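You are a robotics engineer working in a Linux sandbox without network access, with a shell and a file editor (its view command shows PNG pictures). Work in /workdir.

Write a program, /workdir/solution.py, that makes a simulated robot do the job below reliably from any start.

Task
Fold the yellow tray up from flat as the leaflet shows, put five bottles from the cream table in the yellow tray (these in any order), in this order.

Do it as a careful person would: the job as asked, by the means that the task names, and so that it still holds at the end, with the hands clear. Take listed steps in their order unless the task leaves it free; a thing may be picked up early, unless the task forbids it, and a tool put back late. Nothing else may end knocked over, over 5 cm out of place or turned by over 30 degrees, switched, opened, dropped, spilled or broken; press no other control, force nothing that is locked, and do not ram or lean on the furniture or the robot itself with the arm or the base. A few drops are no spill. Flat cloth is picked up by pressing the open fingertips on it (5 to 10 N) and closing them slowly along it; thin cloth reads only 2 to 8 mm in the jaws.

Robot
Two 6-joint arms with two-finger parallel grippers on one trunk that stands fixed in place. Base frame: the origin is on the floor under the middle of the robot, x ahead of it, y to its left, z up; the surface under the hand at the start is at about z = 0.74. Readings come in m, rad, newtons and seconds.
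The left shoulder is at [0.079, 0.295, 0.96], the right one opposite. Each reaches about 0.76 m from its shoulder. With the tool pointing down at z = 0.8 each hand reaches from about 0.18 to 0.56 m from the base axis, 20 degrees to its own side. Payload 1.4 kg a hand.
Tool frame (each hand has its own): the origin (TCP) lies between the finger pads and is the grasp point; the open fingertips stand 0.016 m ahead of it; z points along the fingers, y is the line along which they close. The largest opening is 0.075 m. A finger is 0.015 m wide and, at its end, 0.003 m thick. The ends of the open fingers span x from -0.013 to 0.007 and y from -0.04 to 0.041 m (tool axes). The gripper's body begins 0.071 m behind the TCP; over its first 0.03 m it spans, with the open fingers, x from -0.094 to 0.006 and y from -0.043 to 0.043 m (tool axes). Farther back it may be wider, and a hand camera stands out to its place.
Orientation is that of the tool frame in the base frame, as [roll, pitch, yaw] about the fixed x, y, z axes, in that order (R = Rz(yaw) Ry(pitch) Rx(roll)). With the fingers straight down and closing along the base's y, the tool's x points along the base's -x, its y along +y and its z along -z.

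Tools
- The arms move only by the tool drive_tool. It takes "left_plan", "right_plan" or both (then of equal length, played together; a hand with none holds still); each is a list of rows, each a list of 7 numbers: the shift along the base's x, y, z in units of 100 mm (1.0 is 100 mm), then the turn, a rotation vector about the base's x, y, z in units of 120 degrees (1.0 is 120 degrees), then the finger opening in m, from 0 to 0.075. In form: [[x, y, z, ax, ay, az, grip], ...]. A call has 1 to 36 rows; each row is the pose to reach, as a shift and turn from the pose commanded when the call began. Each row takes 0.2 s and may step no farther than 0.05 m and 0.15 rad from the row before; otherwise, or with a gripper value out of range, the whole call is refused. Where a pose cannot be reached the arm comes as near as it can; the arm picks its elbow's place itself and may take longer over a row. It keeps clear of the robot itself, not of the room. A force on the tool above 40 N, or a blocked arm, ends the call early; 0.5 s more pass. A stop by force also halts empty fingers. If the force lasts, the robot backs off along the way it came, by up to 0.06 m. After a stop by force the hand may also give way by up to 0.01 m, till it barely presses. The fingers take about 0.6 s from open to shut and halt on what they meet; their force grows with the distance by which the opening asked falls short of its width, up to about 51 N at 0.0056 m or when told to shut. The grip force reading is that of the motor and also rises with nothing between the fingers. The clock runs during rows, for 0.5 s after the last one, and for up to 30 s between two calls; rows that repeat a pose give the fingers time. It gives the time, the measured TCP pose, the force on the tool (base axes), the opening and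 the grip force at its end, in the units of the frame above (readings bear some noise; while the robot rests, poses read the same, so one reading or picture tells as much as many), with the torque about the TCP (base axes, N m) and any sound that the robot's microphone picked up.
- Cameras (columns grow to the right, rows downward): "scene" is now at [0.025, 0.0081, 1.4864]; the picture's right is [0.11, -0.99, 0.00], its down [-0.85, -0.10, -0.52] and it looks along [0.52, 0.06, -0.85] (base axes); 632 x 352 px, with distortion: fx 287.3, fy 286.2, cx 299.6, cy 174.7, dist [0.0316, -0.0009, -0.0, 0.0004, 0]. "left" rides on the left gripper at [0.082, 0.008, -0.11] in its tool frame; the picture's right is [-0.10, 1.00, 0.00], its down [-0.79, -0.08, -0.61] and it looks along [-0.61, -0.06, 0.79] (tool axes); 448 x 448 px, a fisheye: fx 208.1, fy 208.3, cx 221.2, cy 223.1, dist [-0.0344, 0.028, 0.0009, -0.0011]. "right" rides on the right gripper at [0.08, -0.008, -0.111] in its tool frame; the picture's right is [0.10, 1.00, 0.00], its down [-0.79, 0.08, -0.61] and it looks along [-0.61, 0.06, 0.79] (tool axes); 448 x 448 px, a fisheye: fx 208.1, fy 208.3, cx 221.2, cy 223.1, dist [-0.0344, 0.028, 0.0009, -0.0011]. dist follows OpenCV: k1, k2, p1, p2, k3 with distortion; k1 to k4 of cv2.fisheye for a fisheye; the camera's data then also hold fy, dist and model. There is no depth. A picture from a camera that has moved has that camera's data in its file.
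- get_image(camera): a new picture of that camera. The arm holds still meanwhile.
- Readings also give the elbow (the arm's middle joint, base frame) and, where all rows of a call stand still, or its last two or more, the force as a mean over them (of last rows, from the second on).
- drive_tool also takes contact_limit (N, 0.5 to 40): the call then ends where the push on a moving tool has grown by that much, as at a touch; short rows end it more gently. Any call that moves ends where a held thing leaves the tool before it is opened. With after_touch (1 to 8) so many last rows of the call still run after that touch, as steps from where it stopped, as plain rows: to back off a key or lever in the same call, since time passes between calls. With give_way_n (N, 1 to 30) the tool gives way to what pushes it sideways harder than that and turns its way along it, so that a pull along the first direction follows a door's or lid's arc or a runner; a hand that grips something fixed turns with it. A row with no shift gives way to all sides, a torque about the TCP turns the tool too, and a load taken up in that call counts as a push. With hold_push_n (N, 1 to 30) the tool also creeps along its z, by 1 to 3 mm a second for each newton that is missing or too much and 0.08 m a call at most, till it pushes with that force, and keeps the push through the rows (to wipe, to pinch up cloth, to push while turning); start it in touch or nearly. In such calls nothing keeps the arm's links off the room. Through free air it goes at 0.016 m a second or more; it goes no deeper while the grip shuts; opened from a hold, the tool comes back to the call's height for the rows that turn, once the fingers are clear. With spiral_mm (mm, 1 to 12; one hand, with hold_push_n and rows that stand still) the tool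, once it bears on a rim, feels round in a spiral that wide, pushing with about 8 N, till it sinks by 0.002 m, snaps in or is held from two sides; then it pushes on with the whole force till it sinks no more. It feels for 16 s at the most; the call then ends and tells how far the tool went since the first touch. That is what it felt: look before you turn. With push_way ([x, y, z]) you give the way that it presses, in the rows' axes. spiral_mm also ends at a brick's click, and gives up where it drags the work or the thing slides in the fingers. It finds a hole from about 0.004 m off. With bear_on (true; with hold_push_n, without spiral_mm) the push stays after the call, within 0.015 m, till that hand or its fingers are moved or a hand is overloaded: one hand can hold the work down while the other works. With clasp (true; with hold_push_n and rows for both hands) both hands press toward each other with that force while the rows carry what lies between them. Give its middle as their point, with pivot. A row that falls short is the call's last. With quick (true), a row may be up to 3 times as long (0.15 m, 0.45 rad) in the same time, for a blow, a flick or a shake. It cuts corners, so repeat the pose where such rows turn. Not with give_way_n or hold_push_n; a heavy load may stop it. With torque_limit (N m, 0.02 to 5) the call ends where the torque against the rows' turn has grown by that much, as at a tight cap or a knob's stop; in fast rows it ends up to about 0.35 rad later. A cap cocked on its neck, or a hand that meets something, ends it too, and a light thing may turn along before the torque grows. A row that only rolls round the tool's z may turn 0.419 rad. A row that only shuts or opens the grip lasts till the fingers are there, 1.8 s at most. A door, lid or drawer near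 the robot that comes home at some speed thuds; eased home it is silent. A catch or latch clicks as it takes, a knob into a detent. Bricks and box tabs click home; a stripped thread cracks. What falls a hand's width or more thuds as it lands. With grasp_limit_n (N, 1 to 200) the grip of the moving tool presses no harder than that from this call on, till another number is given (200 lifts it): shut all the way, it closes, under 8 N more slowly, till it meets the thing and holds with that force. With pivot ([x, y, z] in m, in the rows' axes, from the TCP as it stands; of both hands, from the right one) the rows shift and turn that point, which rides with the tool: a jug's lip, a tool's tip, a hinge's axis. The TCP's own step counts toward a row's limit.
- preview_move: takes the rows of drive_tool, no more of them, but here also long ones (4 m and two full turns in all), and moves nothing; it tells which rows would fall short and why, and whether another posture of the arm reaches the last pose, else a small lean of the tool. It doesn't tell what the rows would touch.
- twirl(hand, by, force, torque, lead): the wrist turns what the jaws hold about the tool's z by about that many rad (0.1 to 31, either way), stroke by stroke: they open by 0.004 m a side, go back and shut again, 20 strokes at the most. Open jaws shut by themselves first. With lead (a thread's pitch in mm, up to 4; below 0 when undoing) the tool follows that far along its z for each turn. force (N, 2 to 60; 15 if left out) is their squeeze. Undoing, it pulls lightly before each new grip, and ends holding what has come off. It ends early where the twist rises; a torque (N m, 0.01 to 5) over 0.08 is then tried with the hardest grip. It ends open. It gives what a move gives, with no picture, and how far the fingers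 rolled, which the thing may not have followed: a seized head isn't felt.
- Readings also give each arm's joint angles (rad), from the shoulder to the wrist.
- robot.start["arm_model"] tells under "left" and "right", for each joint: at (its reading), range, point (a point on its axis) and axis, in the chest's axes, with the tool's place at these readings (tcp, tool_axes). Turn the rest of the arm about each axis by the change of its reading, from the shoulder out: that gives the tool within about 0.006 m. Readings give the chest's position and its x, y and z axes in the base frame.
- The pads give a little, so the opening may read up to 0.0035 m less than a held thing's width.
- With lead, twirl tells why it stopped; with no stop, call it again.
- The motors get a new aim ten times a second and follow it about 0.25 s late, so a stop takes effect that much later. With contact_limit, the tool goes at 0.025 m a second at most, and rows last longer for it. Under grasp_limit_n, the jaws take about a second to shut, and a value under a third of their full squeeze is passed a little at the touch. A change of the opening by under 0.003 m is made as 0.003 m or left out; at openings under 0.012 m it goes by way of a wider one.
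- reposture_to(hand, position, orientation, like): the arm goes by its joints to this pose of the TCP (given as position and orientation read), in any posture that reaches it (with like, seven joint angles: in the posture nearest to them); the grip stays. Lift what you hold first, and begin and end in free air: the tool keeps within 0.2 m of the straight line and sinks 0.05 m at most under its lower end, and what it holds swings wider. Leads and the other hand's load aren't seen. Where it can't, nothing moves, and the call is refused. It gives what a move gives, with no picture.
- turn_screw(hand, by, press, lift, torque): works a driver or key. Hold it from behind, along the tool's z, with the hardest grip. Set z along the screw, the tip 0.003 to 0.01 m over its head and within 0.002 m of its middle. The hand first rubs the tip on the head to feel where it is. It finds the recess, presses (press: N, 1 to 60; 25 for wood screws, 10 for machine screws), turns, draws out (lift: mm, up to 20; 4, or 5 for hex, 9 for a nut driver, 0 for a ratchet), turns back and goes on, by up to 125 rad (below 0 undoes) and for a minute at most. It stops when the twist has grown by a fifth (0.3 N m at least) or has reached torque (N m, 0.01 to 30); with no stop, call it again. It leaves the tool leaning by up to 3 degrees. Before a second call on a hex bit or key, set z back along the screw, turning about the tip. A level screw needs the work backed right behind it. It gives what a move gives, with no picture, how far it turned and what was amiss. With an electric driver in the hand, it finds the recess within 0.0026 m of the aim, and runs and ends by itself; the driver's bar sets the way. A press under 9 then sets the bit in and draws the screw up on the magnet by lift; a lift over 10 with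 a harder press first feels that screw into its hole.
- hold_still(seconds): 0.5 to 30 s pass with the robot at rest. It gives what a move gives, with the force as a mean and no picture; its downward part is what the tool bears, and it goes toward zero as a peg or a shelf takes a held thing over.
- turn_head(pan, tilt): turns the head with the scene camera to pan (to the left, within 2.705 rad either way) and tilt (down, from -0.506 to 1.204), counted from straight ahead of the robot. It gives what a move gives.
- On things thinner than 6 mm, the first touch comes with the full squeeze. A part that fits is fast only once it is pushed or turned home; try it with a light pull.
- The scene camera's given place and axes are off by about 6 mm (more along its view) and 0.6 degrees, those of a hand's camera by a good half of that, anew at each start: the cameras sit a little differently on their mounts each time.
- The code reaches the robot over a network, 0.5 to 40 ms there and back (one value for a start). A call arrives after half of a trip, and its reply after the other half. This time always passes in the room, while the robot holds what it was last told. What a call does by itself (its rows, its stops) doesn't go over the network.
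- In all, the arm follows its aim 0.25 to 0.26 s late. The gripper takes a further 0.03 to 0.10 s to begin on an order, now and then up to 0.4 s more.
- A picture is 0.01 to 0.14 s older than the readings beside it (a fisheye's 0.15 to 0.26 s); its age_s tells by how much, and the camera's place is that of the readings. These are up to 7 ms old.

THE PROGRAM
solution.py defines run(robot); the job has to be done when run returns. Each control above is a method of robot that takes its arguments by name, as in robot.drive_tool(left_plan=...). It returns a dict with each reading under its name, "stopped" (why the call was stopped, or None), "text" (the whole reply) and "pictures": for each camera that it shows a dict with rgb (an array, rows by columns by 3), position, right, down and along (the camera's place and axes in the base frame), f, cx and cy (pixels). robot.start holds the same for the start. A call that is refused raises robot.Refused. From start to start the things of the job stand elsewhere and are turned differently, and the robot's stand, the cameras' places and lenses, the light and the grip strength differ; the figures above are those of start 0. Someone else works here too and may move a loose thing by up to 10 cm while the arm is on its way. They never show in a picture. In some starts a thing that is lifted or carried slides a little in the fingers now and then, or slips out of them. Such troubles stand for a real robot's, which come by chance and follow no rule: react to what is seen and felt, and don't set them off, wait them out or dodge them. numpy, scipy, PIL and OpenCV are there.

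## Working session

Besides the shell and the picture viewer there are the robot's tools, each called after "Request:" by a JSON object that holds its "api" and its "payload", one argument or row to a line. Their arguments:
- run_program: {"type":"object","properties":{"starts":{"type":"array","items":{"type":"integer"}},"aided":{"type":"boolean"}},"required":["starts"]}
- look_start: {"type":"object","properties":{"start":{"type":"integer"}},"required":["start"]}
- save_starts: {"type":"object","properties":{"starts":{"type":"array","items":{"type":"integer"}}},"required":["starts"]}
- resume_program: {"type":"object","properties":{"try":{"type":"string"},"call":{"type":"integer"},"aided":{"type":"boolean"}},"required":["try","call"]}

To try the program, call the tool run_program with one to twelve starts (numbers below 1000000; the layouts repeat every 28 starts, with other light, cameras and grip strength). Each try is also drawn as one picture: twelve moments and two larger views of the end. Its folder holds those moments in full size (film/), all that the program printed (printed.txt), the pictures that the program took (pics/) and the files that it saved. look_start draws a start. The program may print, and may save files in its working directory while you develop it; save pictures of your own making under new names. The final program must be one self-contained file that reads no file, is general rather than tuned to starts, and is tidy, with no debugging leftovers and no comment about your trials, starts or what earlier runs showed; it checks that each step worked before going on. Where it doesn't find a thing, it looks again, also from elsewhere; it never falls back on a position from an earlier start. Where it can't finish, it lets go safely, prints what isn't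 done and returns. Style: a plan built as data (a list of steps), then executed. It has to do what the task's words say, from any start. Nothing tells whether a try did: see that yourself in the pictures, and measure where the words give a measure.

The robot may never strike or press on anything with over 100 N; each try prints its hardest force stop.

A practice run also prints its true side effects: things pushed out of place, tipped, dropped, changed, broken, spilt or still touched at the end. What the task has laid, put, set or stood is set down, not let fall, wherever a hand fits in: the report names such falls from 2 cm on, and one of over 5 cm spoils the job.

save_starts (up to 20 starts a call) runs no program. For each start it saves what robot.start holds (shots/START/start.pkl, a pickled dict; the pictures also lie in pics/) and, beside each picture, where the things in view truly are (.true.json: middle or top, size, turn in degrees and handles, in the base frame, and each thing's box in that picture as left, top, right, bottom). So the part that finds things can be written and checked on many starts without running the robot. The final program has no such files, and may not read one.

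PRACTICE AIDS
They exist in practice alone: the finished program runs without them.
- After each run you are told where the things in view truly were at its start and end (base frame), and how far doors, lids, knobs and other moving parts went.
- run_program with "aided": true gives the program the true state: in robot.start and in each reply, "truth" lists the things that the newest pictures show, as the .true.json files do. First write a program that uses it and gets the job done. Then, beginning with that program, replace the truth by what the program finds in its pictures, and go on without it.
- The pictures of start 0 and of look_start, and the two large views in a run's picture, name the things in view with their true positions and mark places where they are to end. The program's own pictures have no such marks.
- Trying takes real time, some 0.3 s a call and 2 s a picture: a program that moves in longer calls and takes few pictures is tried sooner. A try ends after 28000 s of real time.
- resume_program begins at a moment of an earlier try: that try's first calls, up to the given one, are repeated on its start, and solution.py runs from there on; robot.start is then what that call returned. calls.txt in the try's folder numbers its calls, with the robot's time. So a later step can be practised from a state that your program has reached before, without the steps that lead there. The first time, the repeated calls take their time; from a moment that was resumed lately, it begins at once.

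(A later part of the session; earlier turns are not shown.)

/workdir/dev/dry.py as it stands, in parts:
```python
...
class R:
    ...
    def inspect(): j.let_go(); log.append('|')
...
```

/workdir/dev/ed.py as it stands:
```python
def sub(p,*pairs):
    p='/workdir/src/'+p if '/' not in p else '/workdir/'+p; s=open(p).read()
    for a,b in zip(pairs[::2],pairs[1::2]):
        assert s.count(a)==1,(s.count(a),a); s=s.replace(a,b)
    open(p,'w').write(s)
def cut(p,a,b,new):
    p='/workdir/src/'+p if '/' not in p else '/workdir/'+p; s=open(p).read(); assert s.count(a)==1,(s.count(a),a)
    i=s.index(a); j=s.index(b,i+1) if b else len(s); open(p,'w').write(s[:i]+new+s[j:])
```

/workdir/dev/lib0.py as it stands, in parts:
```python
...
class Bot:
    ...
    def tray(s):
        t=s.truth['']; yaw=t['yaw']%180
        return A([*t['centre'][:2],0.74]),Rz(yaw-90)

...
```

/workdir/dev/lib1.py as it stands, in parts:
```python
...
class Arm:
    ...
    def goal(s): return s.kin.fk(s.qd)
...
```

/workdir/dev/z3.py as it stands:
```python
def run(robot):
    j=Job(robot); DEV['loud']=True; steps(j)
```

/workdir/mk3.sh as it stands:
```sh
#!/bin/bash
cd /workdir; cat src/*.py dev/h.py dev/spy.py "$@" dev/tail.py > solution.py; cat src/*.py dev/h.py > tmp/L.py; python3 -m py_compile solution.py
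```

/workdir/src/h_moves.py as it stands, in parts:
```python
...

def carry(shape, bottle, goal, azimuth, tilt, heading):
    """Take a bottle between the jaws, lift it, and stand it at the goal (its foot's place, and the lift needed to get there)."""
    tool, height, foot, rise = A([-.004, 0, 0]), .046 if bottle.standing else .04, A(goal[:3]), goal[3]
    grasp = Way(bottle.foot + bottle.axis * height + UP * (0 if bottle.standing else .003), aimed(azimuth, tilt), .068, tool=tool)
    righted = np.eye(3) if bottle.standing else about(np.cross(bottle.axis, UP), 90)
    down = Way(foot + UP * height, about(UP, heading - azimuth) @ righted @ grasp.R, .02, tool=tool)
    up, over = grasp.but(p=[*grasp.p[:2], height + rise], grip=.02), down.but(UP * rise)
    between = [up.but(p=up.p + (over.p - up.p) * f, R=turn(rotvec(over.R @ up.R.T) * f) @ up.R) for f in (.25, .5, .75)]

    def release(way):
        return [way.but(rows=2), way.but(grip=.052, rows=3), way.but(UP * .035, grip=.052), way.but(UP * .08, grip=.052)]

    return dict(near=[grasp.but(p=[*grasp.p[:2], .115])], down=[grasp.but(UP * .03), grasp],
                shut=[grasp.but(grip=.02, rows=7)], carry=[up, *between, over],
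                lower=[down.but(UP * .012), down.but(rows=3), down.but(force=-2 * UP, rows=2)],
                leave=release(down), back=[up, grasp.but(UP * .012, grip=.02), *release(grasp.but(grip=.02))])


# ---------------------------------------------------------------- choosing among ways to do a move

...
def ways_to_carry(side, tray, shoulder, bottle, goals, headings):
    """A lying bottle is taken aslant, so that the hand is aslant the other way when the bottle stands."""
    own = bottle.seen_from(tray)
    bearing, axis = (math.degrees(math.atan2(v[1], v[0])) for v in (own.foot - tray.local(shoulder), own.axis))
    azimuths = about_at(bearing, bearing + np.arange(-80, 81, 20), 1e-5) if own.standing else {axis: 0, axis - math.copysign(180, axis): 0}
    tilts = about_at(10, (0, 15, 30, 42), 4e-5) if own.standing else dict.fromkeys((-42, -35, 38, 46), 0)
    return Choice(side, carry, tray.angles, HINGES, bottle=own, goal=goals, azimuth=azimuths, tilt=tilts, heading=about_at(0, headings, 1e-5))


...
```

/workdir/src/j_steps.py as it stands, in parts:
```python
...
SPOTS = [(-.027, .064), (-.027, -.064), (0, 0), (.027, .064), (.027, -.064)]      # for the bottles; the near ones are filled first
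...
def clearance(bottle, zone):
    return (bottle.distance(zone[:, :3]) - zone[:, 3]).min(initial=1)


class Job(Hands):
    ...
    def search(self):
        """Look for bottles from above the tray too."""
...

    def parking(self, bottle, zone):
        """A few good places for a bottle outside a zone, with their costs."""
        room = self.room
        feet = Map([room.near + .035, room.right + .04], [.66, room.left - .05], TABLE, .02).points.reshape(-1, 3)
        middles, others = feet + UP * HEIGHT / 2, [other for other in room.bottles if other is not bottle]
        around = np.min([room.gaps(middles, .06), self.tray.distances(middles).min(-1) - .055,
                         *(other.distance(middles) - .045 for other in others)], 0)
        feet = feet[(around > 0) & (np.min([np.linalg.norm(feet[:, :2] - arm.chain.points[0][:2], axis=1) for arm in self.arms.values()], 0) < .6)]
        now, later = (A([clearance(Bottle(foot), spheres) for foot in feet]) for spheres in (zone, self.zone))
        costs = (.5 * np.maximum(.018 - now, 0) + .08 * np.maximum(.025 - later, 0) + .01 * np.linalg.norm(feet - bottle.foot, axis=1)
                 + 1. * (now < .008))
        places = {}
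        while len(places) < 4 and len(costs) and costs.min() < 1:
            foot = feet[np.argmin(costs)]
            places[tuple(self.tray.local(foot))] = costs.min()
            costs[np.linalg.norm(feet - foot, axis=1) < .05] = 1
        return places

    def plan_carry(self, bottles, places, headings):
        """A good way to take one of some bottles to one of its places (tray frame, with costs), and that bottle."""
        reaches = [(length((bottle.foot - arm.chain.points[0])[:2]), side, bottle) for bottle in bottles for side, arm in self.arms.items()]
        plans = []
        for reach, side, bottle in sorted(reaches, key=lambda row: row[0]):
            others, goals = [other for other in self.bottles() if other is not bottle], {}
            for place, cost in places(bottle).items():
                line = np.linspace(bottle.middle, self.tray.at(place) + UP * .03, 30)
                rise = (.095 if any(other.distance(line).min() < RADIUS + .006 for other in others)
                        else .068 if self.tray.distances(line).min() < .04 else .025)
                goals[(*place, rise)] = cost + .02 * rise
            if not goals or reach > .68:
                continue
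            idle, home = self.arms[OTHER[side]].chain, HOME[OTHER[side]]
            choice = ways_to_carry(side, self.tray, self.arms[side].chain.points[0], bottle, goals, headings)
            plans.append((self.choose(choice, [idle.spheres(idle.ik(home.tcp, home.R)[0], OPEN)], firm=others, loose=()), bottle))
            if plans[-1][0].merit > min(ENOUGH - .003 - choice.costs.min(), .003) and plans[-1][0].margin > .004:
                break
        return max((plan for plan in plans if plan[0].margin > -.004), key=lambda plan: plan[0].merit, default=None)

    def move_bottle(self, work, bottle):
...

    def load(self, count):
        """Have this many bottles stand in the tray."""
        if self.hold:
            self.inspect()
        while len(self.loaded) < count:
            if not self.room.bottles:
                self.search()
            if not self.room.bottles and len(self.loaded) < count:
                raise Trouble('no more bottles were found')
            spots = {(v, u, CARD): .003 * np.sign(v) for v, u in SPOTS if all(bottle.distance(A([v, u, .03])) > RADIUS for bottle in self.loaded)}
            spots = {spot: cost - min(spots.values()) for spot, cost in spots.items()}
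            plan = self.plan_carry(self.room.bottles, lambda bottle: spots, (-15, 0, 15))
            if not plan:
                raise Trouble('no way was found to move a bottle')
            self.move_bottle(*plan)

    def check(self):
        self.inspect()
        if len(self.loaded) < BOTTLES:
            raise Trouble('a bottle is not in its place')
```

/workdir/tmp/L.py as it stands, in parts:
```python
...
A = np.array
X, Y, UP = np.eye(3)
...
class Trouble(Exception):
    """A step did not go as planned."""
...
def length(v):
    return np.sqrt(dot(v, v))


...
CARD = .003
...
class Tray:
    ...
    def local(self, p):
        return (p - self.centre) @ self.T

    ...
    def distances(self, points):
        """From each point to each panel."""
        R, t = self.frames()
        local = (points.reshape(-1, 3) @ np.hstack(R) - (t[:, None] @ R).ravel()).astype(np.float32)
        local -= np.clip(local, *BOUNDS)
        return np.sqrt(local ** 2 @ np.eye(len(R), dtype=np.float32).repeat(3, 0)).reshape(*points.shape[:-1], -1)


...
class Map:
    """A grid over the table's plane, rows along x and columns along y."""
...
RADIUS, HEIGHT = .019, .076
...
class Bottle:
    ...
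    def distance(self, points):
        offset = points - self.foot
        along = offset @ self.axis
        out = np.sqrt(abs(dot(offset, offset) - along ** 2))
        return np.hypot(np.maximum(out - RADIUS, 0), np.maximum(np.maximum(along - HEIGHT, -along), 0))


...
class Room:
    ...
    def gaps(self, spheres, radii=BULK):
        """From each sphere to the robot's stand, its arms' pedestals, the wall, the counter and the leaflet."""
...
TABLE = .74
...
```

```bash
cd /workdir && python3 - <<'E'
exec(open('dev/ed.py').read())
s=open('src/h_moves.py').read()
a=s.index('def carry('); b=s.index('# ---------------------------------------------------------------- choosing')
body=s[a:b].replace('grip=.02','grip=shut').replace('@ grasp.R, .02,','@ grasp.R, shut,').replace("    tool, height, foot, rise = A([-.004, 0, 0]), .046 if bottle.standing else .04, A(goal[:3]), goal[3]\n","    tool, height, foot, rise, shut = A([-.004, 0, 0]), .046 if bottle.standing else .04, A(goal[:3]), goal[3], .03\n")
open('src/h_moves.py','w').write(s[:a]+body+s[b:])
sub('h_moves.py',"bearing + np.arange(-80, 81, 20)","bearing + np.arange(-90, 91, 18)")
cut('j_steps.py',"    def parking(","    def plan_carry(",'''    def parking(self, bottle, zone):
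        """A few good places for a bottle outside a zone, with their costs."""
        room = self.room
        feet = Map([room.near + .035, room.right + .04], [.68, room.left - .07], TABLE, .02).points.reshape(-1, 3)
        middles, others = feet + UP * HEIGHT / 2, [other for other in room.bottles if other is not bottle]
        around = np.min([room.gaps(middles, .06), self.tray.distances(middles).min(-1) - .055,
                         *(other.distance(middles) - .045 for other in others)], 0)
        reach = np.min([length((feet - arm.chain.points[0])[:, :2]) for arm in self.arms.values()], 0)
        feet, reach = (column[(around > 0) & (reach < .6)] for column in (feet, reach))
        now, later = (A([clearance(Bottle(foot), spheres) for foot in feet]) for spheres in (zone, self.zone))
        costs = (.5 * np.maximum(.018 - now, 0) + 1. * (now < .008) + .08 * np.maximum(.025 - later, 0)
                 + .01 * length(feet - bottle.foot) + .015 * abs(reach - .42))
        places = {}
        while len(places) < 4 and len(costs) and costs.min() < 1:
            foot = feet[np.argmin(costs)]
            places[tuple(self.tray.local(foot))] = costs.min()
            costs[length(feet - foot) < .05] = 1
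        return places

''')
cut('j_steps.py',"    def load(","    def check(",'''    def load(self, count):
        """Have this many bottles stand in the tray. One that cannot be put there in one go is first set down elsewhere."""
        if self.hold:
            self.inspect()
        self.zone = self.zone[:0]
        for _ in range(4):
            if not self.room.bottles and len(self.loaded) < count:
                self.search()
            if len(self.loaded) >= count:
                return
            spots = {(v, u, CARD): .003 * np.sign(v) for v, u in SPOTS if all(bottle.distance(A([v, u, .03])) > RADIUS for bottle in self.loaded)}
            spots = {spot: cost - min(spots.values()) for spot, cost in spots.items()}
            plan = (self.plan_carry(self.room.bottles, lambda bottle: spots, (-20, 0, 20))
                    or self.plan_carry(self.room.bottles, lambda bottle: self.parking(bottle, A([[*bottle.middle, .04]])), (-45, 0, 45)))
            if not plan:
                break
            self.move_bottle(*plan)
        raise Trouble('no way was found to move a bottle' if self.room.bottles else 'no more bottles were found')

''')
E
./mk3.sh dev/z3.py; (python3 dev/dry.py -l 075_start0 075_start25 > tmp/a.txt & python3 dev/dry.py -l 075_start14 074_start19 > tmp/b.txt; wait; cat tmp/a.txt tmp/b.txt)
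```

```text
075_start0 OK 68s (0.46 0.11 27) parklt15 pi fl st55 st75 | cl (0.39 0.07 6) fl st50 st75 ov140 (0.39 0.07 6) fo fo | cl (0.39 0.14 -6) fo fo ra | cl (0.39 0.07 -6) ra ro | cl (0.39 0.07 -6) ro | Brt0 Brt42 Blt0 Blt30:-1 Blt30:-1 |
075_start25 OK 105s (0.54 0.23 23) pi fl st80 | parkrt15 cl (0.51 0.14 18) | cl (0.51 0.14 18) fl st55 st75 ov140 (0.51 0.14 18) fo fo | parkrt0 parkrt42 cl:0 (0.51 0.10 -30) fo:2 fo ra | cl (0.51 0.10 -6) | cl (0.51 0.10 -6) ra ro | cl (0.51 0.10 -6) ro | Blt42 Blt42 Brt30:1 Blt42:0 parkrt42:1 parkrt0 Blt15:2 |
075_start14 OK 78s (0.54 0.08 11) pi fl st75 | cl (0.49 0.07 6) fl st50 st70 st80 ov143 ARMS0 (0.53 0.07 30) fo fo | cl (0.53 0.07 -30) fo fo ra | cl (0.53 0.04 30) ra ro | cl (0.51 0.07 18) ro | Blt0 Brt42 Blt15 parklt42 Blt15 parkrt42 Brt30:-1 |
074_start19 OK 63s (0.43 0.05 8) pi fl st55 st90 | cl (0.39 0.06 6) fl st55 st90 ov140 (0.47 0.02 30) fo fo | cl (0.43 0.06 6) fo fo ra | cl (0.43 0.02 18) ra ro | cl (0.43 0.02 18) ro | Blt0 Brt0 Blt0 Brt15 Blt15:2 |
```

```bash
cd /workdir && ./mk3.sh dev/z3.py
```

```text
(no output)
```

Request:
{"api": "run_program", "payload": {
  "starts": [0,1,2,3,4,5,6,7,8,9,14,25],
  "aided": true
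}}

```text
start 0: the program ran to its end; ended at 985 s after 379 calls; force stops 1, the hardest at 40 N; side effects: none; picture: runs/081_start0/film.png
truly, at the start (base frame, m): yellow tray middle [0.451, 0.109, 0.741], turned 118.0 degrees; bottle middle [0.394, 0.347, 0.778], turned -95.0 degrees; yellow tray inside top [0.448, 0.107, 0.743], turned 118.0 degrees; bottle middle [0.499, -0.203, 0.778], turned -56.0 degrees; bottle middle [0.438, 0.415, 0.778], turned -27.0 degrees; bottle middle [0.624, 0.343, 0.778], turned 54.0 degrees; bottle middle [0.379, -0.2, 0.778], turned 156.0 degrees; yellow tray right back ear middle [0.305, 0.19, 0.741], turned to 0.0 degrees (shut 90.0, open 0.0); yellow tray back wall middle [0.369, 0.065, 0.741], turned to 0.0 degrees (shut 90.0, open 0.0); yellow tray right wall top middle [0.374, 0.255, 0.741], turned to 0.0 degrees (shut 90.0, open 0.0); yellow tray right outer wall middle [0.387, 0.23, 0.741], turned to 0.0 degrees (shut 90.0, open 0.0); yellow tray right inner wall middle [0.362, 0.278, 0.741], turned to 0.0 degrees (shut 90.0, open 0.0); yellow tray left back ear middle [0.436, -0.058, 0.741], turned to 0.0 degrees (shut 90.0, open 0.0); yellow tray right front ear middle [0.467, 0.276, 0.741], turned to 0.0 degrees (shut 90.0, open 0.0); yellow tray left outer wall middle [0.516, -0.013, 0.741], turned to 0.0 degrees (shut 90.0, open 0.0); yellow tray left wall top middle [0.529, -0.037, 0.741], turned to 0.0 degrees (shut 90.0, open 0.0)
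truly, at the end (base frame, m): yellow tray middle [0.476, 0.037, 0.741], turned 84.0 degrees; bottle middle [0.454, 0.101, 0.781], turned -136.0 degrees; yellow tray inside top [0.472, 0.037, 0.743], turned 84.0 degrees; bottle middle [0.446, -0.023, 0.781], turned 134.0 degrees; bottle middle [0.498, -0.03, 0.781], turned -72.0 degrees; bottle middle [0.507, 0.098, 0.781], turned 43.0 degrees; bottle middle [0.473, 0.032, 0.781], turned -101.0 degrees; deer card middle [0.353, -0.402, 0.824], turned -90.0 degrees; fish card middle [0.415, -0.48, 0.824], turned -90.0 degrees; yellow tray right wall top middle [0.487, 0.146, 0.789], turned to 92.2 degrees (shut 90.0, open 0.0); yellow tray right outer wall middle [0.487, 0.15, 0.766], turned to 89.4 degrees (shut 90.0, open 0.0); yellow tray left wall top middle [0.466, -0.073, 0.789], turned to 93.9 degrees (shut 90.0, open 0.0); yellow tray right inner wall middle [0.487, 0.143, 0.766], turned to 87.0 degrees (shut 90.0, open 0.0); yellow tray back wall middle [0.407, 0.043, 0.766], turned to 89.4 degrees (shut 90.0, open 0.0); yellow tray left outer wall middle [0.465, -0.076, 0.766], turned to 89.4 degrees (shut 90.0, open 0.0); yellow tray left inner wall middle [0.466, -0.069, 0.765], turned to 85.2 degrees (shut 90.0, open 0.0)
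truly, parts that move: yellow tray right back ear turns from 90 (shut) to 0 (open) degrees: 0 at the start, 0 to 131.8 on the way, 89.6 at the end; yellow tray back wall turns from 90 (shut) to 0 (open) degrees: 0 at the start, 0 to 92.3 on the way, 89.4 at the end; yellow tray right wall top turns from 90 (shut) to 0 (open) degrees: 0 at the start, 0 to 98.9 on the way, 92.2 at the end; yellow tray right outer wall turns from 90 (shut) to 0 (open) degrees: 0 at the start, 0 to 91.3 on the way, 89.4 at the end; yellow tray right inner wall turns from 90 (shut) to 0 (open) degrees: 0 at the start, 0 to 110.3 on the way, 87 at the end; yellow tray left back ear turns from 90 (shut) to 0 (open) degrees: 0 at the start, 0 to 134.5 on the way, 89.6 at the end; yellow tray right front ear turns from 90 (shut) to 0 (open) degrees: 0 at the start, -1.7 to 135.4 on the way, 89.6 at the end; yellow tray left outer wall turns from 90 (shut) to 0 (open) degrees: 0 at the start, 0 to 90.6 on the way, 89.4 at the end

start 1: the program ran to its end; ended at 1136 s after 449 calls; force stops 2, the hardest at 40 N; side effects: stall tray is still touched; picture: runs/081_start1/film.png
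truly, at the start (base frame, m): yellow tray middle [0.394, 0.155, 0.741], turned -106.0 degrees; bottle middle [0.4, -0.096, 0.778], turned -172.0 degrees; yellow tray inside top [0.398, 0.154, 0.743], turned -106.0 degrees; bottle middle [0.333, -0.139, 0.778], turned -66.0 degrees; bottle middle [0.457, 0.503, 0.778], turned 117.0 degrees; bottle middle [0.379, 0.495, 0.778], turned 34.0 degrees; bottle middle [0.329, 0.424, 0.778], turned -64.0 degrees; deer card middle [0.303, -0.302, 0.824], turned -90.0 degrees; fish card middle [0.365, -0.38, 0.824], turned -90.0 degrees; car card middle [0.421, -0.458, 0.824], turned -90.0 degrees; yellow tray left front ear middle [0.345, 0.316, 0.741], turned to 0.0 degrees (shut 90.0, open 0.0); yellow tray left wall top middle [0.44, 0.314, 0.741], turned to 0.0 degrees (shut 90.0, open 0.0); yellow tray left inner wall middle [0.448, 0.339, 0.741], turned to 0.0 degrees (shut 90.0, open 0.0); yellow tray left outer wall middle [0.433, 0.287, 0.741], turned to 0.0 degrees (shut 90.0, open 0.0); yellow tray front wall middle [0.305, 0.181, 0.741], turned to 0.0 degrees (shut 90.0, open 0.0); small bowl middle [0.61, -0.42, 0.785], turned -90.0 degrees
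truly, at the end (base frame, m): yellow tray middle [0.505, 0.123, 0.741], turned -82.0 degrees; bottle middle [0.312, 0.467, 0.778], turned -60.0 degrees; yellow tray inside top [0.509, 0.124, 0.743], turned -82.0 degrees; bottle middle [0.645, -0.165, 0.778], turned 178.0 degrees; bottle middle [0.457, 0.503, 0.778], turned 117.0 degrees; bottle middle [0.379, 0.495, 0.778], turned 34.0 degrees; bottle middle [0.333, -0.139, 0.778], turned -66.0 degrees; yellow tray right front ear middle [0.457, 0.003, 0.779], turned to 86.5 degrees (shut 90.0, open 0.0); yellow tray front wall middle [0.419, 0.111, 0.758], turned to 42.8 degrees (shut 90.0, open 0.0); yellow tray right outer wall middle [0.524, -0.008, 0.756], turned to 36.2 degrees (shut 90.0, open 0.0); yellow tray right back ear middle [0.563, 0.019, 0.768], turned to 86.0 degrees (shut 90.0, open 0.0); yellow tray right wall top middle [0.528, -0.03, 0.772], turned to 0.8 degrees (shut 90.0, open 0.0); yellow tray right inner wall middle [0.531, -0.051, 0.788], turned to 0.9 degrees (shut 90.0, open 0.0); yellow tray back wall middle [0.577, 0.134, 0.765], turned to 82.2 degrees (shut 90.0, open 0.0); yellow tray left front ear middle [0.425, 0.219, 0.779], turned to 96.5 degrees (shut 90.0, open 0.0); yellow tray left inner wall middle [0.487, 0.245, 0.799], turned to 40.1 degrees (shut 90.0, open 0.0)
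truly, parts that move: yellow tray left front ear turns from 90 (shut) to 0 (open) degrees: 0 at the start, 0 to 140.1 on the way, 96.5 at the end; yellow tray left wall top turns from 90 (shut) to 0 (open) degrees: 0 at the start, -0.1 to 98.9 on the way, 55 at the end; yellow tray left inner wall turns from 90 (shut) to 0 (open) degrees: 0 at the start, 0 to 115.4 on the way, 40.1 at the end; yellow tray left outer wall turns from 90 (shut) to 0 (open) degrees: 0 at the start, 0 to 91.6 on the way, 51.4 at the end; yellow tray front wall turns from 90 (shut) to 0 (open) degrees: 0 at the start, 0 to 92.4 on the way, 42.8 at the end; yellow tray right front ear turns from 90 (shut) to 0 (open) degrees: 0 at the start, 0 to 127.8 on the way, 86.5 at the end; yellow tray back wall turns from 90 (shut) to 0 (open) degrees: 0 at the start, 0 to 138.3 on the way, 82.2 at the end; yellow tray left back ear turns from 90 (shut) to 0 (open) degrees: 0 at the start, -2.3 to 137.6 on the way, 87.7 at the end

start 2: the program ran to its end; ended at 855 s after 360 calls; force stops 0; side effects: none; picture: runs/081_start2/film.png
truly, at the start (base frame, m): yellow tray middle [0.448, 0.092, 0.741], turned -79.0 degrees; bottle middle [0.519, 0.413, 0.778], turned -22.0 degrees; yellow tray inside top [0.452, 0.093, 0.743], turned -79.0 degrees; bottle middle [0.644, -0.218, 0.778], turned -98.0 degrees; bottle middle [0.516, 0.345, 0.778], turned 105.0 degrees; bottle middle [0.453, 0.393, 0.778], turned -107.0 degrees; bottle middle [0.498, -0.182, 0.778], turned 164.0 degrees; yellow tray left inner wall middle [0.412, 0.281, 0.741], turned to 0.0 degrees (shut 90.0, open 0.0); yellow tray left wall top middle [0.417, 0.254, 0.741], turned to 0.0 degrees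 (shut 90.0, open 0.0); yellow tray left front ear middle [0.331, 0.213, 0.741], turned to 0.0 degrees (shut 90.0, open 0.0); yellow tray left outer wall middle [0.422, 0.227, 0.741], turned to 0.0 degrees (shut 90.0, open 0.0); yellow tray left back ear middle [0.512, 0.247, 0.741], turned to 0.0 degrees (shut 90.0, open 0.0); yellow tray right front ear middle [0.384, -0.063, 0.741], turned to 0.0 degrees (shut 90.0, open 0.0); yellow tray front wall middle [0.357, 0.075, 0.741], turned to 0.0 degrees (shut 90.0, open 0.0); yellow tray right outer wall middle [0.474, -0.043, 0.741], turned to 0.0 degrees (shut 90.0, open 0.0); yellow tray back wall middle [0.54, 0.11, 0.741], turned to 0.0 degrees (shut 90.0, open 0.0)
truly, at the end (base frame, m): yellow tray middle [0.481, 0.096, 0.741], turned -107.0 degrees; bottle middle [0.652, 0.332, 0.778], turned 56.0 degrees; yellow tray inside top [0.484, 0.095, 0.743], turned -107.0 degrees; bottle middle [0.644, -0.218, 0.778], turned -98.0 degrees; bottle middle [0.453, 0.393, 0.778], turned -107.0 degrees; bottle middle [0.498, -0.182, 0.778], turned 164.0 degrees; bottle middle [0.519, 0.413, 0.778], turned -22.0 degrees; yellow tray front wall middle [0.415, 0.116, 0.766], turned to 90.2 degrees (shut 90.0, open 0.0); yellow tray left front ear middle [0.476, 0.212, 0.764], turned to 89.6 degrees (shut 90.0, open 0.0); yellow tray left wall top middle [0.513, 0.201, 0.789], turned to 92.8 degrees (shut 90.0, open 0.0); yellow tray left inner wall middle [0.511, 0.198, 0.766], turned to 86.3 degrees (shut 90.0, open 0.0); yellow tray left outer wall middle [0.513, 0.205, 0.766], turned to 89.4 degrees (shut 90.0, open 0.0); yellow tray right front ear middle [0.411, 0.0, 0.764], turned to 85.6 degrees (shut 90.0, open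 0.0); yellow tray back wall middle [0.547, 0.076, 0.766], turned to 88.8 degrees (shut 90.0, open 0.0); yellow tray right back ear middle [0.485, -0.023, 0.765], turned to 85.4 degrees (shut 90.0, open 0.0); yellow tray right inner wall middle [0.438, -0.043, 0.776], turned to 64.7 degrees (shut 90.0, open 0.0)
truly, parts that move: yellow tray left inner wall turns from 90 (shut) to 0 (open) degrees: 0 at the start, 0 to 110.5 on the way, 86.3 at the end; yellow tray left wall top turns from 90 (shut) to 0 (open) degrees: 0 at the start, 0 to 99.1 on the way, 92.8 at the end; yellow tray left front ear turns from 90 (shut) to 0 (open) degrees: 0 at the start, 0 to 131.5 on the way, 89.6 at the end; yellow tray left outer wall turns from 90 (shut) to 0 (open) degrees: 0 at the start, -0.1 to 91.1 on the way, 89.4 at the end; yellow tray left back ear turns from 90 (shut) to 0 (open) degrees: 0 at the start, -1.6 to 134.6 on the way, 89.6 at the end; yellow tray right front ear turns from 90 (shut) to 0 (open) degrees: 0 at the start, 0 to 126.6 on the way, 85.6 at the end; yellow tray front wall turns from 90 (shut) to 0 (open) degrees: 0 at the start, 0 to 92.5 on the way, 90.2 at the end; yellow tray right outer wall turns from 90 (shut) to 0 (open) degrees: 0 at the start, 0 to 90.6 on the way, 13.8 at the end

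start 3: the program ran to its end; ended at 298 s after 108 calls; force stops 0; side effects: none; picture: runs/081_start3/film.png
truly, at the start (base frame, m): yellow tray middle [0.413, 0.193, 0.741], turned -114.0 degrees; bottle middle [0.409, 0.437, 0.778], turned -12.0 degrees; yellow tray inside top [0.417, 0.191, 0.743], turned -114.0 degrees; bottle middle [0.373, -0.139, 0.778], turned -179.0 degrees; bottle middle [0.324, 0.456, 0.778], turned -77.0 degrees; bottle middle [0.432, -0.091, 0.778], turned -85.0 degrees; bottle middle [0.511, 0.502, 0.778], turned 123.0 degrees; yellow tray right inner wall middle [0.336, 0.017, 0.741], turned to 0.0 degrees (shut 90.0, open 0.0); yellow tray front wall middle [0.328, 0.23, 0.741], turned to 0.0 degrees (shut 90.0, open 0.0); yellow tray right wall top middle [0.347, 0.042, 0.741], turned to 0.0 degrees (shut 90.0, open 0.0); yellow tray right front ear middle [0.273, 0.101, 0.741], turned to 0.0 degrees (shut 90.0, open 0.0); yellow tray right outer wall middle [0.358, 0.067, 0.741], turned to 0.0 degrees (shut 90.0, open 0.0); yellow tray left front ear middle [0.386, 0.358, 0.741], turned to 0.0 degrees (shut 90.0, open 0.0); yellow tray right back ear middle [0.441, 0.027, 0.741], turned to 0.0 degrees (shut 90.0, open 0.0); yellow tray left outer wall middle [0.469, 0.318, 0.741], turned to 0.0 degrees (shut 90.0, open 0.0); yellow tray left wall top middle [0.48, 0.343, 0.741], turned to 0.0 degrees (shut 90.0, open 0.0)
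truly, at the end (base frame, m): yellow tray middle [0.412, 0.189, 0.741], turned -113.0 degrees; bottle middle [0.35, 0.491, 0.778], turned -86.0 degrees; yellow tray inside top [0.416, 0.188, 0.743], turned -113.0 degrees; bottle middle [0.43, 0.496, 0.778], turned 25.0 degrees; bottle middle [0.511, 0.502, 0.778], turned 123.0 degrees; bottle middle [0.432, -0.091, 0.778], turned -85.0 degrees; bottle middle [0.373, -0.139, 0.778], turned -179.0 degrees; yellow tray right front ear middle [0.279, 0.094, 0.759], turned to 0.0 degrees (shut 90.0, open 0.0); yellow tray front wall middle [0.334, 0.223, 0.76], turned to 48.3 degrees (shut 90.0, open 0.0); yellow tray right outer wall middle [0.358, 0.063, 0.742], turned to 0.2 degrees (shut 90.0, open 0.0); yellow tray right wall top middle [0.347, 0.038, 0.742], turned to -0.0 degrees (shut 90.0, open 0.0); yellow tray right inner wall middle [0.336, 0.013, 0.742], turned to -0.0 degrees (shut 90.0, open 0.0); yellow tray right back ear middle [0.441, 0.024, 0.742], turned to 0.1 degrees (shut 90.0, open 0.0); yellow tray back wall middle [0.497, 0.153, 0.742], turned to 0.0 degrees (shut 90.0, open 0.0); yellow tray left front ear middle [0.4, 0.34, 0.771], turned to 38.5 degrees (shut 90.0, open 0.0); yellow tray left outer wall middle [0.466, 0.316, 0.742], turned to 0.2 degrees (shut 90.0, open 0.0)
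truly, parts that move: yellow tray right inner wall turns from 90 (shut) to 0 (open) degrees: 0 at the start, 0 to 0 on the way, -0 at the end; yellow tray front wall turns from 90 (shut) to 0 (open) degrees: 0 at the start, 0 to 91.4 on the way, 48.3 at the end; yellow tray right wall top turns from 90 (shut) to 0 (open) degrees: 0 at the start, 0 to 0 on the way, -0 at the end; yellow tray right front ear turns from 90 (shut) to 0 (open) degrees: 0 at the start, 0 to 0 on the way, 0 at the end; yellow tray right outer wall turns from 90 (shut) to 0 (open) degrees: 0 at the start, 0 to 0.3 on the way, 0.2 at the end; yellow tray left front ear turns from 90 (shut) to 0 (open) degrees: 0 at the start, 0 to 68.3 on the way, 38.5 at the end; yellow tray right back ear turns from 90 (shut) to 0 (open) degrees: 0 at the start, 0 to 0.1 on the way, 0.1 at the end; yellow tray left outer wall turns from 90 (shut) to 0 (open) degrees: 0 at the start, 0 to 0.2 on the way, 0.2 at the end

start 4: the program ran to its end; ended at 1025 s after 390 calls; force stops 0; side effects: stall tray is still touched; stall tray front is still touched; picture: runs/081_start4/film.png
truly, at the start (base frame, m): yellow tray middle [0.417, 0.146, 0.741], turned -96.0 degrees; bottle middle [0.44, 0.449, 0.778], turned 10.0 degrees; yellow tray inside top [0.421, 0.145, 0.743], turned -96.0 degrees; bottle middle [0.343, 0.416, 0.778], turned -86.0 degrees; bottle middle [0.353, -0.1, 0.778], turned -174.0 degrees; bottle middle [0.528, 0.423, 0.778], turned 106.0 degrees; bottle middle [0.603, -0.121, 0.778], turned -66.0 degrees; yellow tray right front ear middle [0.311, 0.016, 0.741], turned to 0.0 degrees (shut 90.0, open 0.0); yellow tray left front ear middle [0.341,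 0.295, 0.741], turned to 0.0 degrees (shut 90.0, open 0.0); yellow tray right wall top middle [0.399, -0.018, 0.741], turned to 0.0 degrees (shut 90.0, open 0.0); yellow tray right outer wall middle [0.402, 0.009, 0.741], turned to 0.0 degrees (shut 90.0, open 0.0); yellow tray right inner wall middle [0.397, -0.045, 0.741], turned to 0.0 degrees (shut 90.0, open 0.0); yellow tray left wall top middle [0.435, 0.31, 0.741], turned to 0.0 degrees (shut 90.0, open 0.0); yellow tray left inner wall middle [0.438, 0.336, 0.741], turned to 0.0 degrees (shut 90.0, open 0.0); yellow tray left outer wall middle [0.432, 0.282, 0.741], turned to 0.0 degrees (shut 90.0, open 0.0); yellow tray front wall middle [0.325, 0.156, 0.741], turned to 0.0 degrees (shut 90.0, open 0.0)
truly, at the end (base frame, m): yellow tray middle [0.437, 0.096, 0.741], turned -86.0 degrees; yellow tray inside top [0.441, 0.096, 0.743], turned -86.0 degrees; bottle middle [0.592, -0.215, 0.778], turned -142.0 degrees; bottle middle [0.351, -0.159, 0.778], turned -177.0 degrees; bottle middle [0.653, -0.173, 0.778], turned -91.0 degrees; bottle middle [0.528, 0.423, 0.778], turned 106.0 degrees; yellow tray front wall middle [0.369, 0.091, 0.766], turned to 91.6 degrees (shut 90.0, open 0.0); yellow tray left inner wall middle [0.43, 0.202, 0.765], turned to 85.6 degrees (shut 90.0, open 0.0); yellow tray left outer wall middle [0.429, 0.209, 0.766], turned to 89.4 degrees (shut 90.0, open 0.0); yellow tray left wall top middle [0.43, 0.206, 0.789], turned to 93.5 degrees (shut 90.0, open 0.0); yellow tray right back ear middle [0.484, -0.013, 0.765], turned to 87.8 degrees (shut 90.0, open 0.0); yellow tray right inner wall middle [0.45, -0.081, 0.787], turned to 0.9 degrees (shut 90.0, open 0.0); yellow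 tray right wall top middle [0.448, -0.06, 0.771], turned to 0.8 degrees (shut 90.0, open 0.0); yellow tray right outer wall middle [0.447, -0.037, 0.755], turned to 34.7 degrees (shut 90.0, open 0.0); yellow tray right front ear middle [0.407, -0.018, 0.763], turned to 88.0 degrees (shut 90.0, open 0.0); yellow tray back wall middle [0.507, 0.1, 0.766], turned to 88.0 degrees (shut 90.0, open 0.0)
truly, parts that move: yellow tray right front ear turns from 90 (shut) to 0 (open) degrees: 0 at the start, 0 to 129.4 on the way, 88 at the end; yellow tray left front ear turns from 90 (shut) to 0 (open) degrees: 0 at the start, 0 to 137.7 on the way, 89.6 at the end; yellow tray right wall top turns from 90 (shut) to 0 (open) degrees: 0 at the start, 0 to 8.2 on the way, 0.8 at the end; yellow tray right outer wall turns from 90 (shut) to 0 (open) degrees: 0 at the start, 0 to 38.5 on the way, 34.7 at the end; yellow tray right inner wall turns from 90 (shut) to 0 (open) degrees: 0 at the start, 0 to 7 on the way, 0.9 at the end; yellow tray left wall top turns from 90 (shut) to 0 (open) degrees: 0 at the start, -0.1 to 99.1 on the way, 93.5 at the end; yellow tray left inner wall turns from 90 (shut) to 0 (open) degrees: 0 at the start, 0 to 104.7 on the way, 85.6 at the end; yellow tray left outer wall turns from 90 (shut) to 0 (open) degrees: 0 at the start, 0 to 91.1 on the way, 89.4 at the end

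start 5: the program ran to its end; ended at 800 s after 306 calls; force stops 0; side effects: none; picture: runs/081_start5/film.png
truly, at the start (base frame, m): yellow tray middle [0.384, 0.14, 0.741], turned -87.0 degrees; bottle middle [0.409, -0.113, 0.778], turned -175.0 degrees; yellow tray inside top [0.388, 0.14, 0.743], turned -87.0 degrees; bottle middle [0.388, 0.408, 0.778], turned -83.0 degrees; bottle middle [0.463, 0.42, 0.778], turned 2.0 degrees; bottle middle [0.623, -0.166, 0.778], turned -101.0 degrees; bottle middle [0.62, 0.413, 0.778], turned 54.0 degrees; yellow tray right front ear middle [0.299, -0.005, 0.741], turned to 0.0 degrees (shut 90.0, open 0.0); yellow tray left inner wall middle [0.375, 0.332, 0.741], turned to 0.0 degrees (shut 90.0, open 0.0); yellow tray left wall top middle [0.376, 0.305, 0.741], turned to 0.0 degrees (shut 90.0, open 0.0); yellow tray left outer wall middle [0.378, 0.278, 0.741], turned to 0.0 degrees (shut 90.0, open 0.0); yellow tray left front ear middle [0.286, 0.276, 0.741], turned to 0.0 degrees (shut 90.0, open 0.0); yellow tray left back ear middle [0.469, 0.285, 0.741], turned to 0.0 degrees (shut 90.0, open 0.0); yellow tray right outer wall middle [0.391, 0.003, 0.741], turned to 0.0 degrees (shut 90.0, open 0.0); yellow tray right wall top middle [0.392, -0.024, 0.741], turned to 0.0 degrees (shut 90.0, open 0.0); yellow tray front wall middle [0.291, 0.136, 0.741], turned to -0.0 degrees (shut 90.0, open 0.0)
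truly, at the end (base frame, m): yellow tray middle [0.429, 0.148, 0.741], turned -110.0 degrees; bottle middle [0.341, 0.435, 0.778], turned -98.0 degrees; yellow tray inside top [0.433, 0.147, 0.743], turned -110.0 degrees; bottle middle [0.458, -0.162, 0.778], turned -57.0 degrees; bottle middle [0.36, -0.199, 0.778], turned -156.0 degrees; bottle middle [0.623, -0.166, 0.778], turned -101.0 degrees; bottle middle [0.62, 0.413, 0.778], turned 54.0 degrees; yellow tray front wall middle [0.364, 0.171, 0.766], turned to 90.1 degrees (shut 90.0, open 0.0); yellow tray left wall top middle [0.466, 0.252, 0.789], turned to 93.8 degrees (shut 90.0, open 0.0); yellow tray left inner wall middle [0.465, 0.248, 0.765], turned to 85.4 degrees (shut 90.0, open 0.0); yellow tray left outer wall middle [0.468, 0.255, 0.766], turned to 89.4 degrees (shut 90.0, open 0.0); yellow tray back wall middle [0.495, 0.124, 0.766], turned to 87.8 degrees (shut 90.0, open 0.0); yellow tray right front ear middle [0.355, 0.056, 0.764], turned to 86.2 degrees (shut 90.0, open 0.0); yellow tray right back ear middle [0.428, 0.029, 0.765], turned to 85.7 degrees (shut 90.0, open 0.0); yellow tray right outer wall middle [0.384, 0.023, 0.756], turned to 36.3 degrees (shut 90.0, open 0.0); yellow tray right wall top middle [0.377, 0.002, 0.772], turned to 1.1 degrees (shut 90.0, open 0.0)
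truly, parts that move: yellow tray right front ear turns from 90 (shut) to 0 (open) degrees: 0 at the start, 0 to 126.7 on the way, 86.2 at the end; yellow tray left inner wall turns from 90 (shut) to 0 (open) degrees: 0 at the start, 0 to 110 on the way, 85.4 at the end; yellow tray left wall top turns from 90 (shut) to 0 (open) degrees: 0 at the start, -0.1 to 98.6 on the way, 93.8 at the end; yellow tray left outer wall turns from 90 (shut) to 0 (open) degrees: 0 at the start, 0 to 90.7 on the way, 89.4 at the end; yellow tray left front ear turns from 90 (shut) to 0 (open) degrees: 0 at the start, 0 to 131.6 on the way, 89.6 at the end; yellow tray left back ear turns from 90 (shut) to 0 (open) degrees: 0 at the start, -3.5 to 137.6 on the way, 89.6 at the end; yellow tray right outer wall turns from 90 (shut) to 0 (open) degrees: 0 at the start, 0 to 38.2 on the way, 36.3 at the end; yellow tray right wall top turns from 90 (shut) to 0 (open) degrees: 0 at the start, 0 to 7.3 on the way, 1.1 at the end

start 6: the program ran to its end; ended at 997 s after 417 calls; force stops 0; side effects: stall tray front is still touched; stall tray right back ear is still touched; stall tray right inner is still touched; picture: runs/081_start6/film.png
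truly, at the start (base frame, m): yellow tray middle [0.488, 0.134, 0.741], turned -117.0 degrees; bottle middle [0.361, -0.213, 0.778], turned -160.0 degrees; yellow tray inside top [0.492, 0.132, 0.743], turned -117.0 degrees; bottle middle [0.48, 0.374, 0.778], turned -34.0 degrees; bottle middle [0.594, 0.368, 0.778], turned 66.0 degrees; bottle middle [0.475, -0.176, 0.778], turned -88.0 degrees; bottle middle [0.364, 0.353, 0.778], turned -69.0 degrees; yellow tray right front ear middle [0.342, 0.051, 0.741], turned to 0.0 degrees (shut 90.0, open 0.0); yellow tray right inner wall middle [0.401, -0.037, 0.741], turned to 0.0 degrees (shut 90.0, open 0.0); yellow tray right wall top middle [0.413, -0.013, 0.741], turned to 0.0 degrees (shut 90.0, open 0.0); yellow tray right outer wall middle [0.425, 0.012, 0.741], turned to 0.0 degrees (shut 90.0, open 0.0); yellow tray front wall middle [0.405, 0.177, 0.741], turned to 0.0 degrees (shut 90.0, open 0.0); yellow tray left front ear middle [0.47, 0.301, 0.741], turned to 0.0 degrees (shut 90.0, open 0.0); yellow tray right back ear middle [0.506, -0.033, 0.741], turned to 0.0 degrees (shut 90.0, open 0.0); yellow tray left outer wall middle [0.551, 0.257, 0.741], turned to 0.0 degrees (shut 90.0, open 0.0); yellow tray left wall top middle [0.563, 0.281, 0.741], turned to 0.0 degrees (shut 90.0, open 0.0)
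truly, at the end (base frame, m): yellow tray middle [0.543, 0.096, 0.741], turned -107.0 degrees; bottle middle [0.449, 0.39, 0.778], turned -32.0 degrees; yellow tray inside top [0.547, 0.095, 0.743], turned -107.0 degrees; bottle middle [0.644, 0.366, 0.778], turned 53.0 degrees; bottle middle [0.364, 0.353, 0.778], turned -69.0 degrees; bottle middle [0.475, -0.176, 0.778], turned -88.0 degrees; bottle middle [0.361, -0.213, 0.778], turned -160.0 degrees; yellow tray right outer wall middle [0.503, -0.035, 0.748], turned to 14.9 degrees (shut 90.0, open 0.0); yellow tray right front ear middle [0.475, 0.002, 0.764], turned to 91.3 degrees (shut 90.0, open 0.0); yellow tray right inner wall middle [0.5, -0.044, 0.777], turned to 64.5 degrees (shut 90.0, open 0.0); yellow tray right back ear middle [0.547, -0.021, 0.764], turned to 88.9 degrees (shut 90.0, open 0.0); yellow tray right wall top middle [0.496, -0.058, 0.757], turned to 53.9 degrees (shut 90.0, open 0.0); yellow tray front wall middle [0.477, 0.116, 0.766], turned to 91.3 degrees (shut 90.0, open 0.0); yellow tray left inner wall middle [0.574, 0.198, 0.766], turned to 86.3 degrees (shut 90.0, open 0.0); yellow tray left outer wall middle [0.576, 0.205, 0.766], turned to 89.4 degrees (shut 90.0, open 0.0); yellow tray left wall top middle [0.575, 0.201, 0.789], turned to 92.8 degrees (shut 90.0, open 0.0)
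truly, parts that move: yellow tray right front ear turns from 90 (shut) to 0 (open) degrees: 0 at the start, 0 to 138.1 on the way, 91.3 at the end; yellow tray right inner wall turns from 90 (shut) to 0 (open) degrees: 0 at the start, 0 to 111.2 on the way, 64.5 at the end; yellow tray right wall top turns from 90 (shut) to 0 (open) degrees: 0 at the start, 0 to 99.4 on the way, 53.9 at the end; yellow tray right outer wall turns from 90 (shut) to 0 (open) degrees: 0 at the start, 0 to 90.6 on the way, 14.9 at the end; yellow tray front wall turns from 90 (shut) to 0 (open) degrees: 0 at the start, 0 to 91.6 on the way, 91.3 at the end; yellow tray left front ear turns from 90 (shut) to 0 (open) degrees: 0 at the start, 0 to 129.4 on the way, 89.6 at the end; yellow tray right back ear turns from 90 (shut) to 0 (open) degrees: 0 at the start, -1.1 to 133 on the way, 88.9 at the end; yellow tray left outer wall turns from 90 (shut) to 0 (open) degrees: 0 at the start, 0 to 91 on the way, 89.4 at the end

start 7: the program ran to its end; ended at 841 s after 370 calls; force stops 0; side effects: none; picture: runs/081_start7/film.png
truly, at the start (base frame, m): yellow tray middle [0.378, 0.149, 0.741], turned -103.0 degrees; bottle middle [0.374, -0.162, 0.778], turned 169.0 degrees; yellow tray inside top [0.382, 0.149, 0.743], turned -103.0 degrees; bottle middle [0.544, -0.067, 0.778], turned -69.0 degrees; bottle middle [0.419, 0.444, 0.778], turned 20.0 degrees; bottle middle [0.315, 0.437, 0.778], turned -71.0 degrees; bottle middle [0.505, 0.414, 0.778], turned 124.0 degrees; yellow tray left front ear middle [0.319, 0.307, 0.741], turned to 0.0 degrees (shut 90.0, open 0.0); yellow tray right front ear middle [0.258, 0.032, 0.741], turned to 0.0 degrees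 (shut 90.0, open 0.0); yellow tray left outer wall middle [0.408, 0.284, 0.741], turned to 0.0 degrees (shut 90.0, open 0.0); yellow tray left wall top middle [0.414, 0.31, 0.741], turned to 0.0 degrees (shut 90.0, open 0.0); yellow tray right outer wall middle [0.348, 0.015, 0.741], turned to 0.0 degrees (shut 90.0, open 0.0); yellow tray right wall top middle [0.342, -0.011, 0.741], turned to 0.0 degrees (shut 90.0, open 0.0); yellow tray front wall middle [0.287, 0.17, 0.741], turned to 0.0 degrees (shut 90.0, open 0.0); yellow tray left inner wall middle [0.42, 0.337, 0.741], turned to 0.0 degrees (shut 90.0, open 0.0); yellow tray right inner wall middle [0.336, -0.038, 0.741], turned to 0.0 degrees (shut 90.0, open 0.0)
truly, at the end (base frame, m): yellow tray middle [0.357, 0.122, 0.741], turned -95.0 degrees; bottle middle [0.5, 0.437, 0.778], turned 101.0 degrees; yellow tray inside top [0.361, 0.122, 0.743], turned -95.0 degrees; bottle middle [0.544, -0.067, 0.778], turned -69.0 degrees; bottle middle [0.419, 0.444, 0.778], turned 20.0 degrees; bottle middle [0.315, 0.437, 0.778], turned -71.0 degrees; bottle middle [0.374, -0.162, 0.778], turned 169.0 degrees; yellow tray front wall middle [0.288, 0.128, 0.766], turned to 90.1 degrees (shut 90.0, open 0.0); yellow tray left wall top middle [0.366, 0.232, 0.789], turned to 93.2 degrees (shut 90.0, open 0.0); yellow tray left inner wall middle [0.366, 0.228, 0.766], turned to 85.9 degrees (shut 90.0, open 0.0); yellow tray left outer wall middle [0.366, 0.235, 0.766], turned to 89.4 degrees (shut 90.0, open 0.0); yellow tray right front ear middle [0.309, 0.016, 0.764], turned to 90.5 degrees (shut 90.0, open 0.0); yellow tray back wall middle [0.426, 0.116, 0.766], turned to 89.9 degrees (shut 90.0, open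 0.0); yellow tray right back ear middle [0.386, 0.008, 0.764], turned to 86.7 degrees (shut 90.0, open 0.0); yellow tray right inner wall middle [0.345, -0.021, 0.783], turned to 60.7 degrees (shut 90.0, open 0.0); yellow tray right outer wall middle [0.345, -0.013, 0.75], turned to 21.0 degrees (shut 90.0, open 0.0)
truly, parts that move: yellow tray left front ear turns from 90 (shut) to 0 (open) degrees: 0 at the start, 0 to 134.4 on the way, 89.6 at the end; yellow tray right front ear turns from 90 (shut) to 0 (open) degrees: 0 at the start, 0 to 129.6 on the way, 90.5 at the end; yellow tray left outer wall turns from 90 (shut) to 0 (open) degrees: 0 at the start, 0 to 91 on the way, 89.4 at the end; yellow tray left wall top turns from 90 (shut) to 0 (open) degrees: 0 at the start, 0 to 99.1 on the way, 93.2 at the end; yellow tray right outer wall turns from 90 (shut) to 0 (open) degrees: 0 at the start, 0 to 90.6 on the way, 21 at the end; yellow tray right wall top turns from 90 (shut) to 0 (open) degrees: 0 at the start, 0 to 100 on the way, 50.8 at the end; yellow tray front wall turns from 90 (shut) to 0 (open) degrees: 0 at the start, 0 to 91.6 on the way, 90.1 at the end; yellow tray left inner wall turns from 90 (shut) to 0 (open) degrees: 0 at the start, 0 to 106.9 on the way, 85.9 at the end

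start 8: the program ran to its end; ended at 1274 s after 341 calls; force stops 0; side effects: stall tray is still touched; stall tray front is still touched; picture: runs/081_start8/film.png
truly, at the start (base frame, m): yellow tray middle [0.455, 0.029, 0.741], turned -93.0 degrees; bottle middle [0.65, -0.265, 0.778], turned -87.0 degrees; yellow tray inside top [0.459, 0.029, 0.743], turned -93.0 degrees; bottle middle [0.616, 0.346, 0.778], turned 80.0 degrees; bottle middle [0.407, 0.274, 0.778], turned -116.0 degrees; bottle middle [0.499, 0.352, 0.778], turned 4.0 degrees; bottle middle [0.428, -0.22, 0.778], turned -163.0 degrees; yellow tray right front ear middle [0.356, -0.107, 0.741], turned to 0.0 degrees (shut 90.0, open 0.0); yellow tray left front ear middle [0.37, 0.174, 0.741], turned to 0.0 degrees (shut 90.0, open 0.0); yellow tray left inner wall middle [0.465, 0.22, 0.741], turned to 0.0 degrees (shut 90.0, open 0.0); yellow tray right outer wall middle [0.448, -0.108, 0.741], turned to 0.0 degrees (shut 90.0, open 0.0); yellow tray left wall top middle [0.463, 0.194, 0.741], turned to 0.0 degrees (shut 90.0, open 0.0); yellow tray right wall top middle [0.447, -0.136, 0.741], turned to 0.0 degrees (shut 90.0, open 0.0); yellow tray right inner wall middle [0.445, -0.163, 0.741], turned to 0.0 degrees (shut 90.0, open 0.0); yellow tray front wall middle [0.362, 0.034, 0.741], turned to 0.0 degrees (shut 90.0, open 0.0); yellow tray left outer wall middle [0.462, 0.166, 0.741], turned to 0.0 degrees (shut 90.0, open 0.0)
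truly, at the end (base frame, m): yellow tray middle [0.466, 0.058, 0.741], turned -83.0 degrees; bottle middle [0.45, 0.305, 0.778], turned -69.0 degrees; yellow tray inside top [0.47, 0.059, 0.743], turned -83.0 degrees; bottle middle [0.616, 0.346, 0.778], turned 80.0 degrees; bottle middle [0.499, 0.352, 0.778], turned 4.0 degrees; bottle middle [0.428, -0.22, 0.778], turned -163.0 degrees; bottle middle [0.65, -0.265, 0.778], turned -87.0 degrees; yellow tray front wall middle [0.397, 0.049, 0.766], turned to 87.7 degrees (shut 90.0, open 0.0); yellow tray right front ear middle [0.431, -0.083, 0.765], turned to 33.3 degrees (shut 90.0, open 0.0); yellow tray left back ear middle [0.524, 0.2, 0.771], turned to 41.7 degrees (shut 90.0, open 0.0); yellow tray right outer wall middle [0.484, -0.078, 0.742], turned to 0.4 degrees (shut 90.0, open 0.0); yellow tray right wall top middle [0.488, -0.105, 0.742], turned to 0.6 degrees (shut 90.0, open 0.0); yellow tray left outer wall middle [0.448, 0.195, 0.742], turned to 0.1 degrees (shut 90.0, open 0.0); yellow tray left wall top middle [0.445, 0.222, 0.742], turned to -0.1 degrees (shut 90.0, open 0.0); yellow tray left inner wall middle [0.441, 0.249, 0.742], turned to -0.1 degrees (shut 90.0, open 0.0); yellow tray right inner wall middle [0.491, -0.132, 0.742], turned to -0.1 degrees (shut 90.0, open 0.0)
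truly, parts that move: yellow tray right front ear turns from 90 (shut) to 0 (open) degrees: 0 at the start, 0 to 68.1 on the way, 33.3 at the end; yellow tray left front ear turns from 90 (shut) to 0 (open) degrees: 0 at the start, 0 to 0 on the way, 0 at the end; yellow tray left inner wall turns from 90 (shut) to 0 (open) degrees: 0 at the start, -0.1 to 0 on the way, -0.1 at the end; yellow tray right outer wall turns from 90 (shut) to 0 (open) degrees: 0 at the start, -0.2 to 0.5 on the way, 0.4 at the end; yellow tray left wall top turns from 90 (shut) to 0 (open) degrees: 0 at the start, -0.1 to 0 on the way, -0.1 at the end; yellow tray right wall top turns from 90 (shut) to 0 (open) degrees: 0 at the start, 0 to 0.8 on the way, 0.6 at the end; yellow tray right inner wall turns from 90 (shut) to 0 (open) degrees: 0 at the start, -0.1 to 0 on the way, -0.1 at the end; yellow tray front wall turns from 90 (shut) to 0 (open) degrees: 0 at the start, 0 to 93.8 on the way, 87.7 at the end

start 9: the program ran to its end; ended at 903 s after 370 calls; force stops 0; side effects: none; picture: runs/081_start9/film.png
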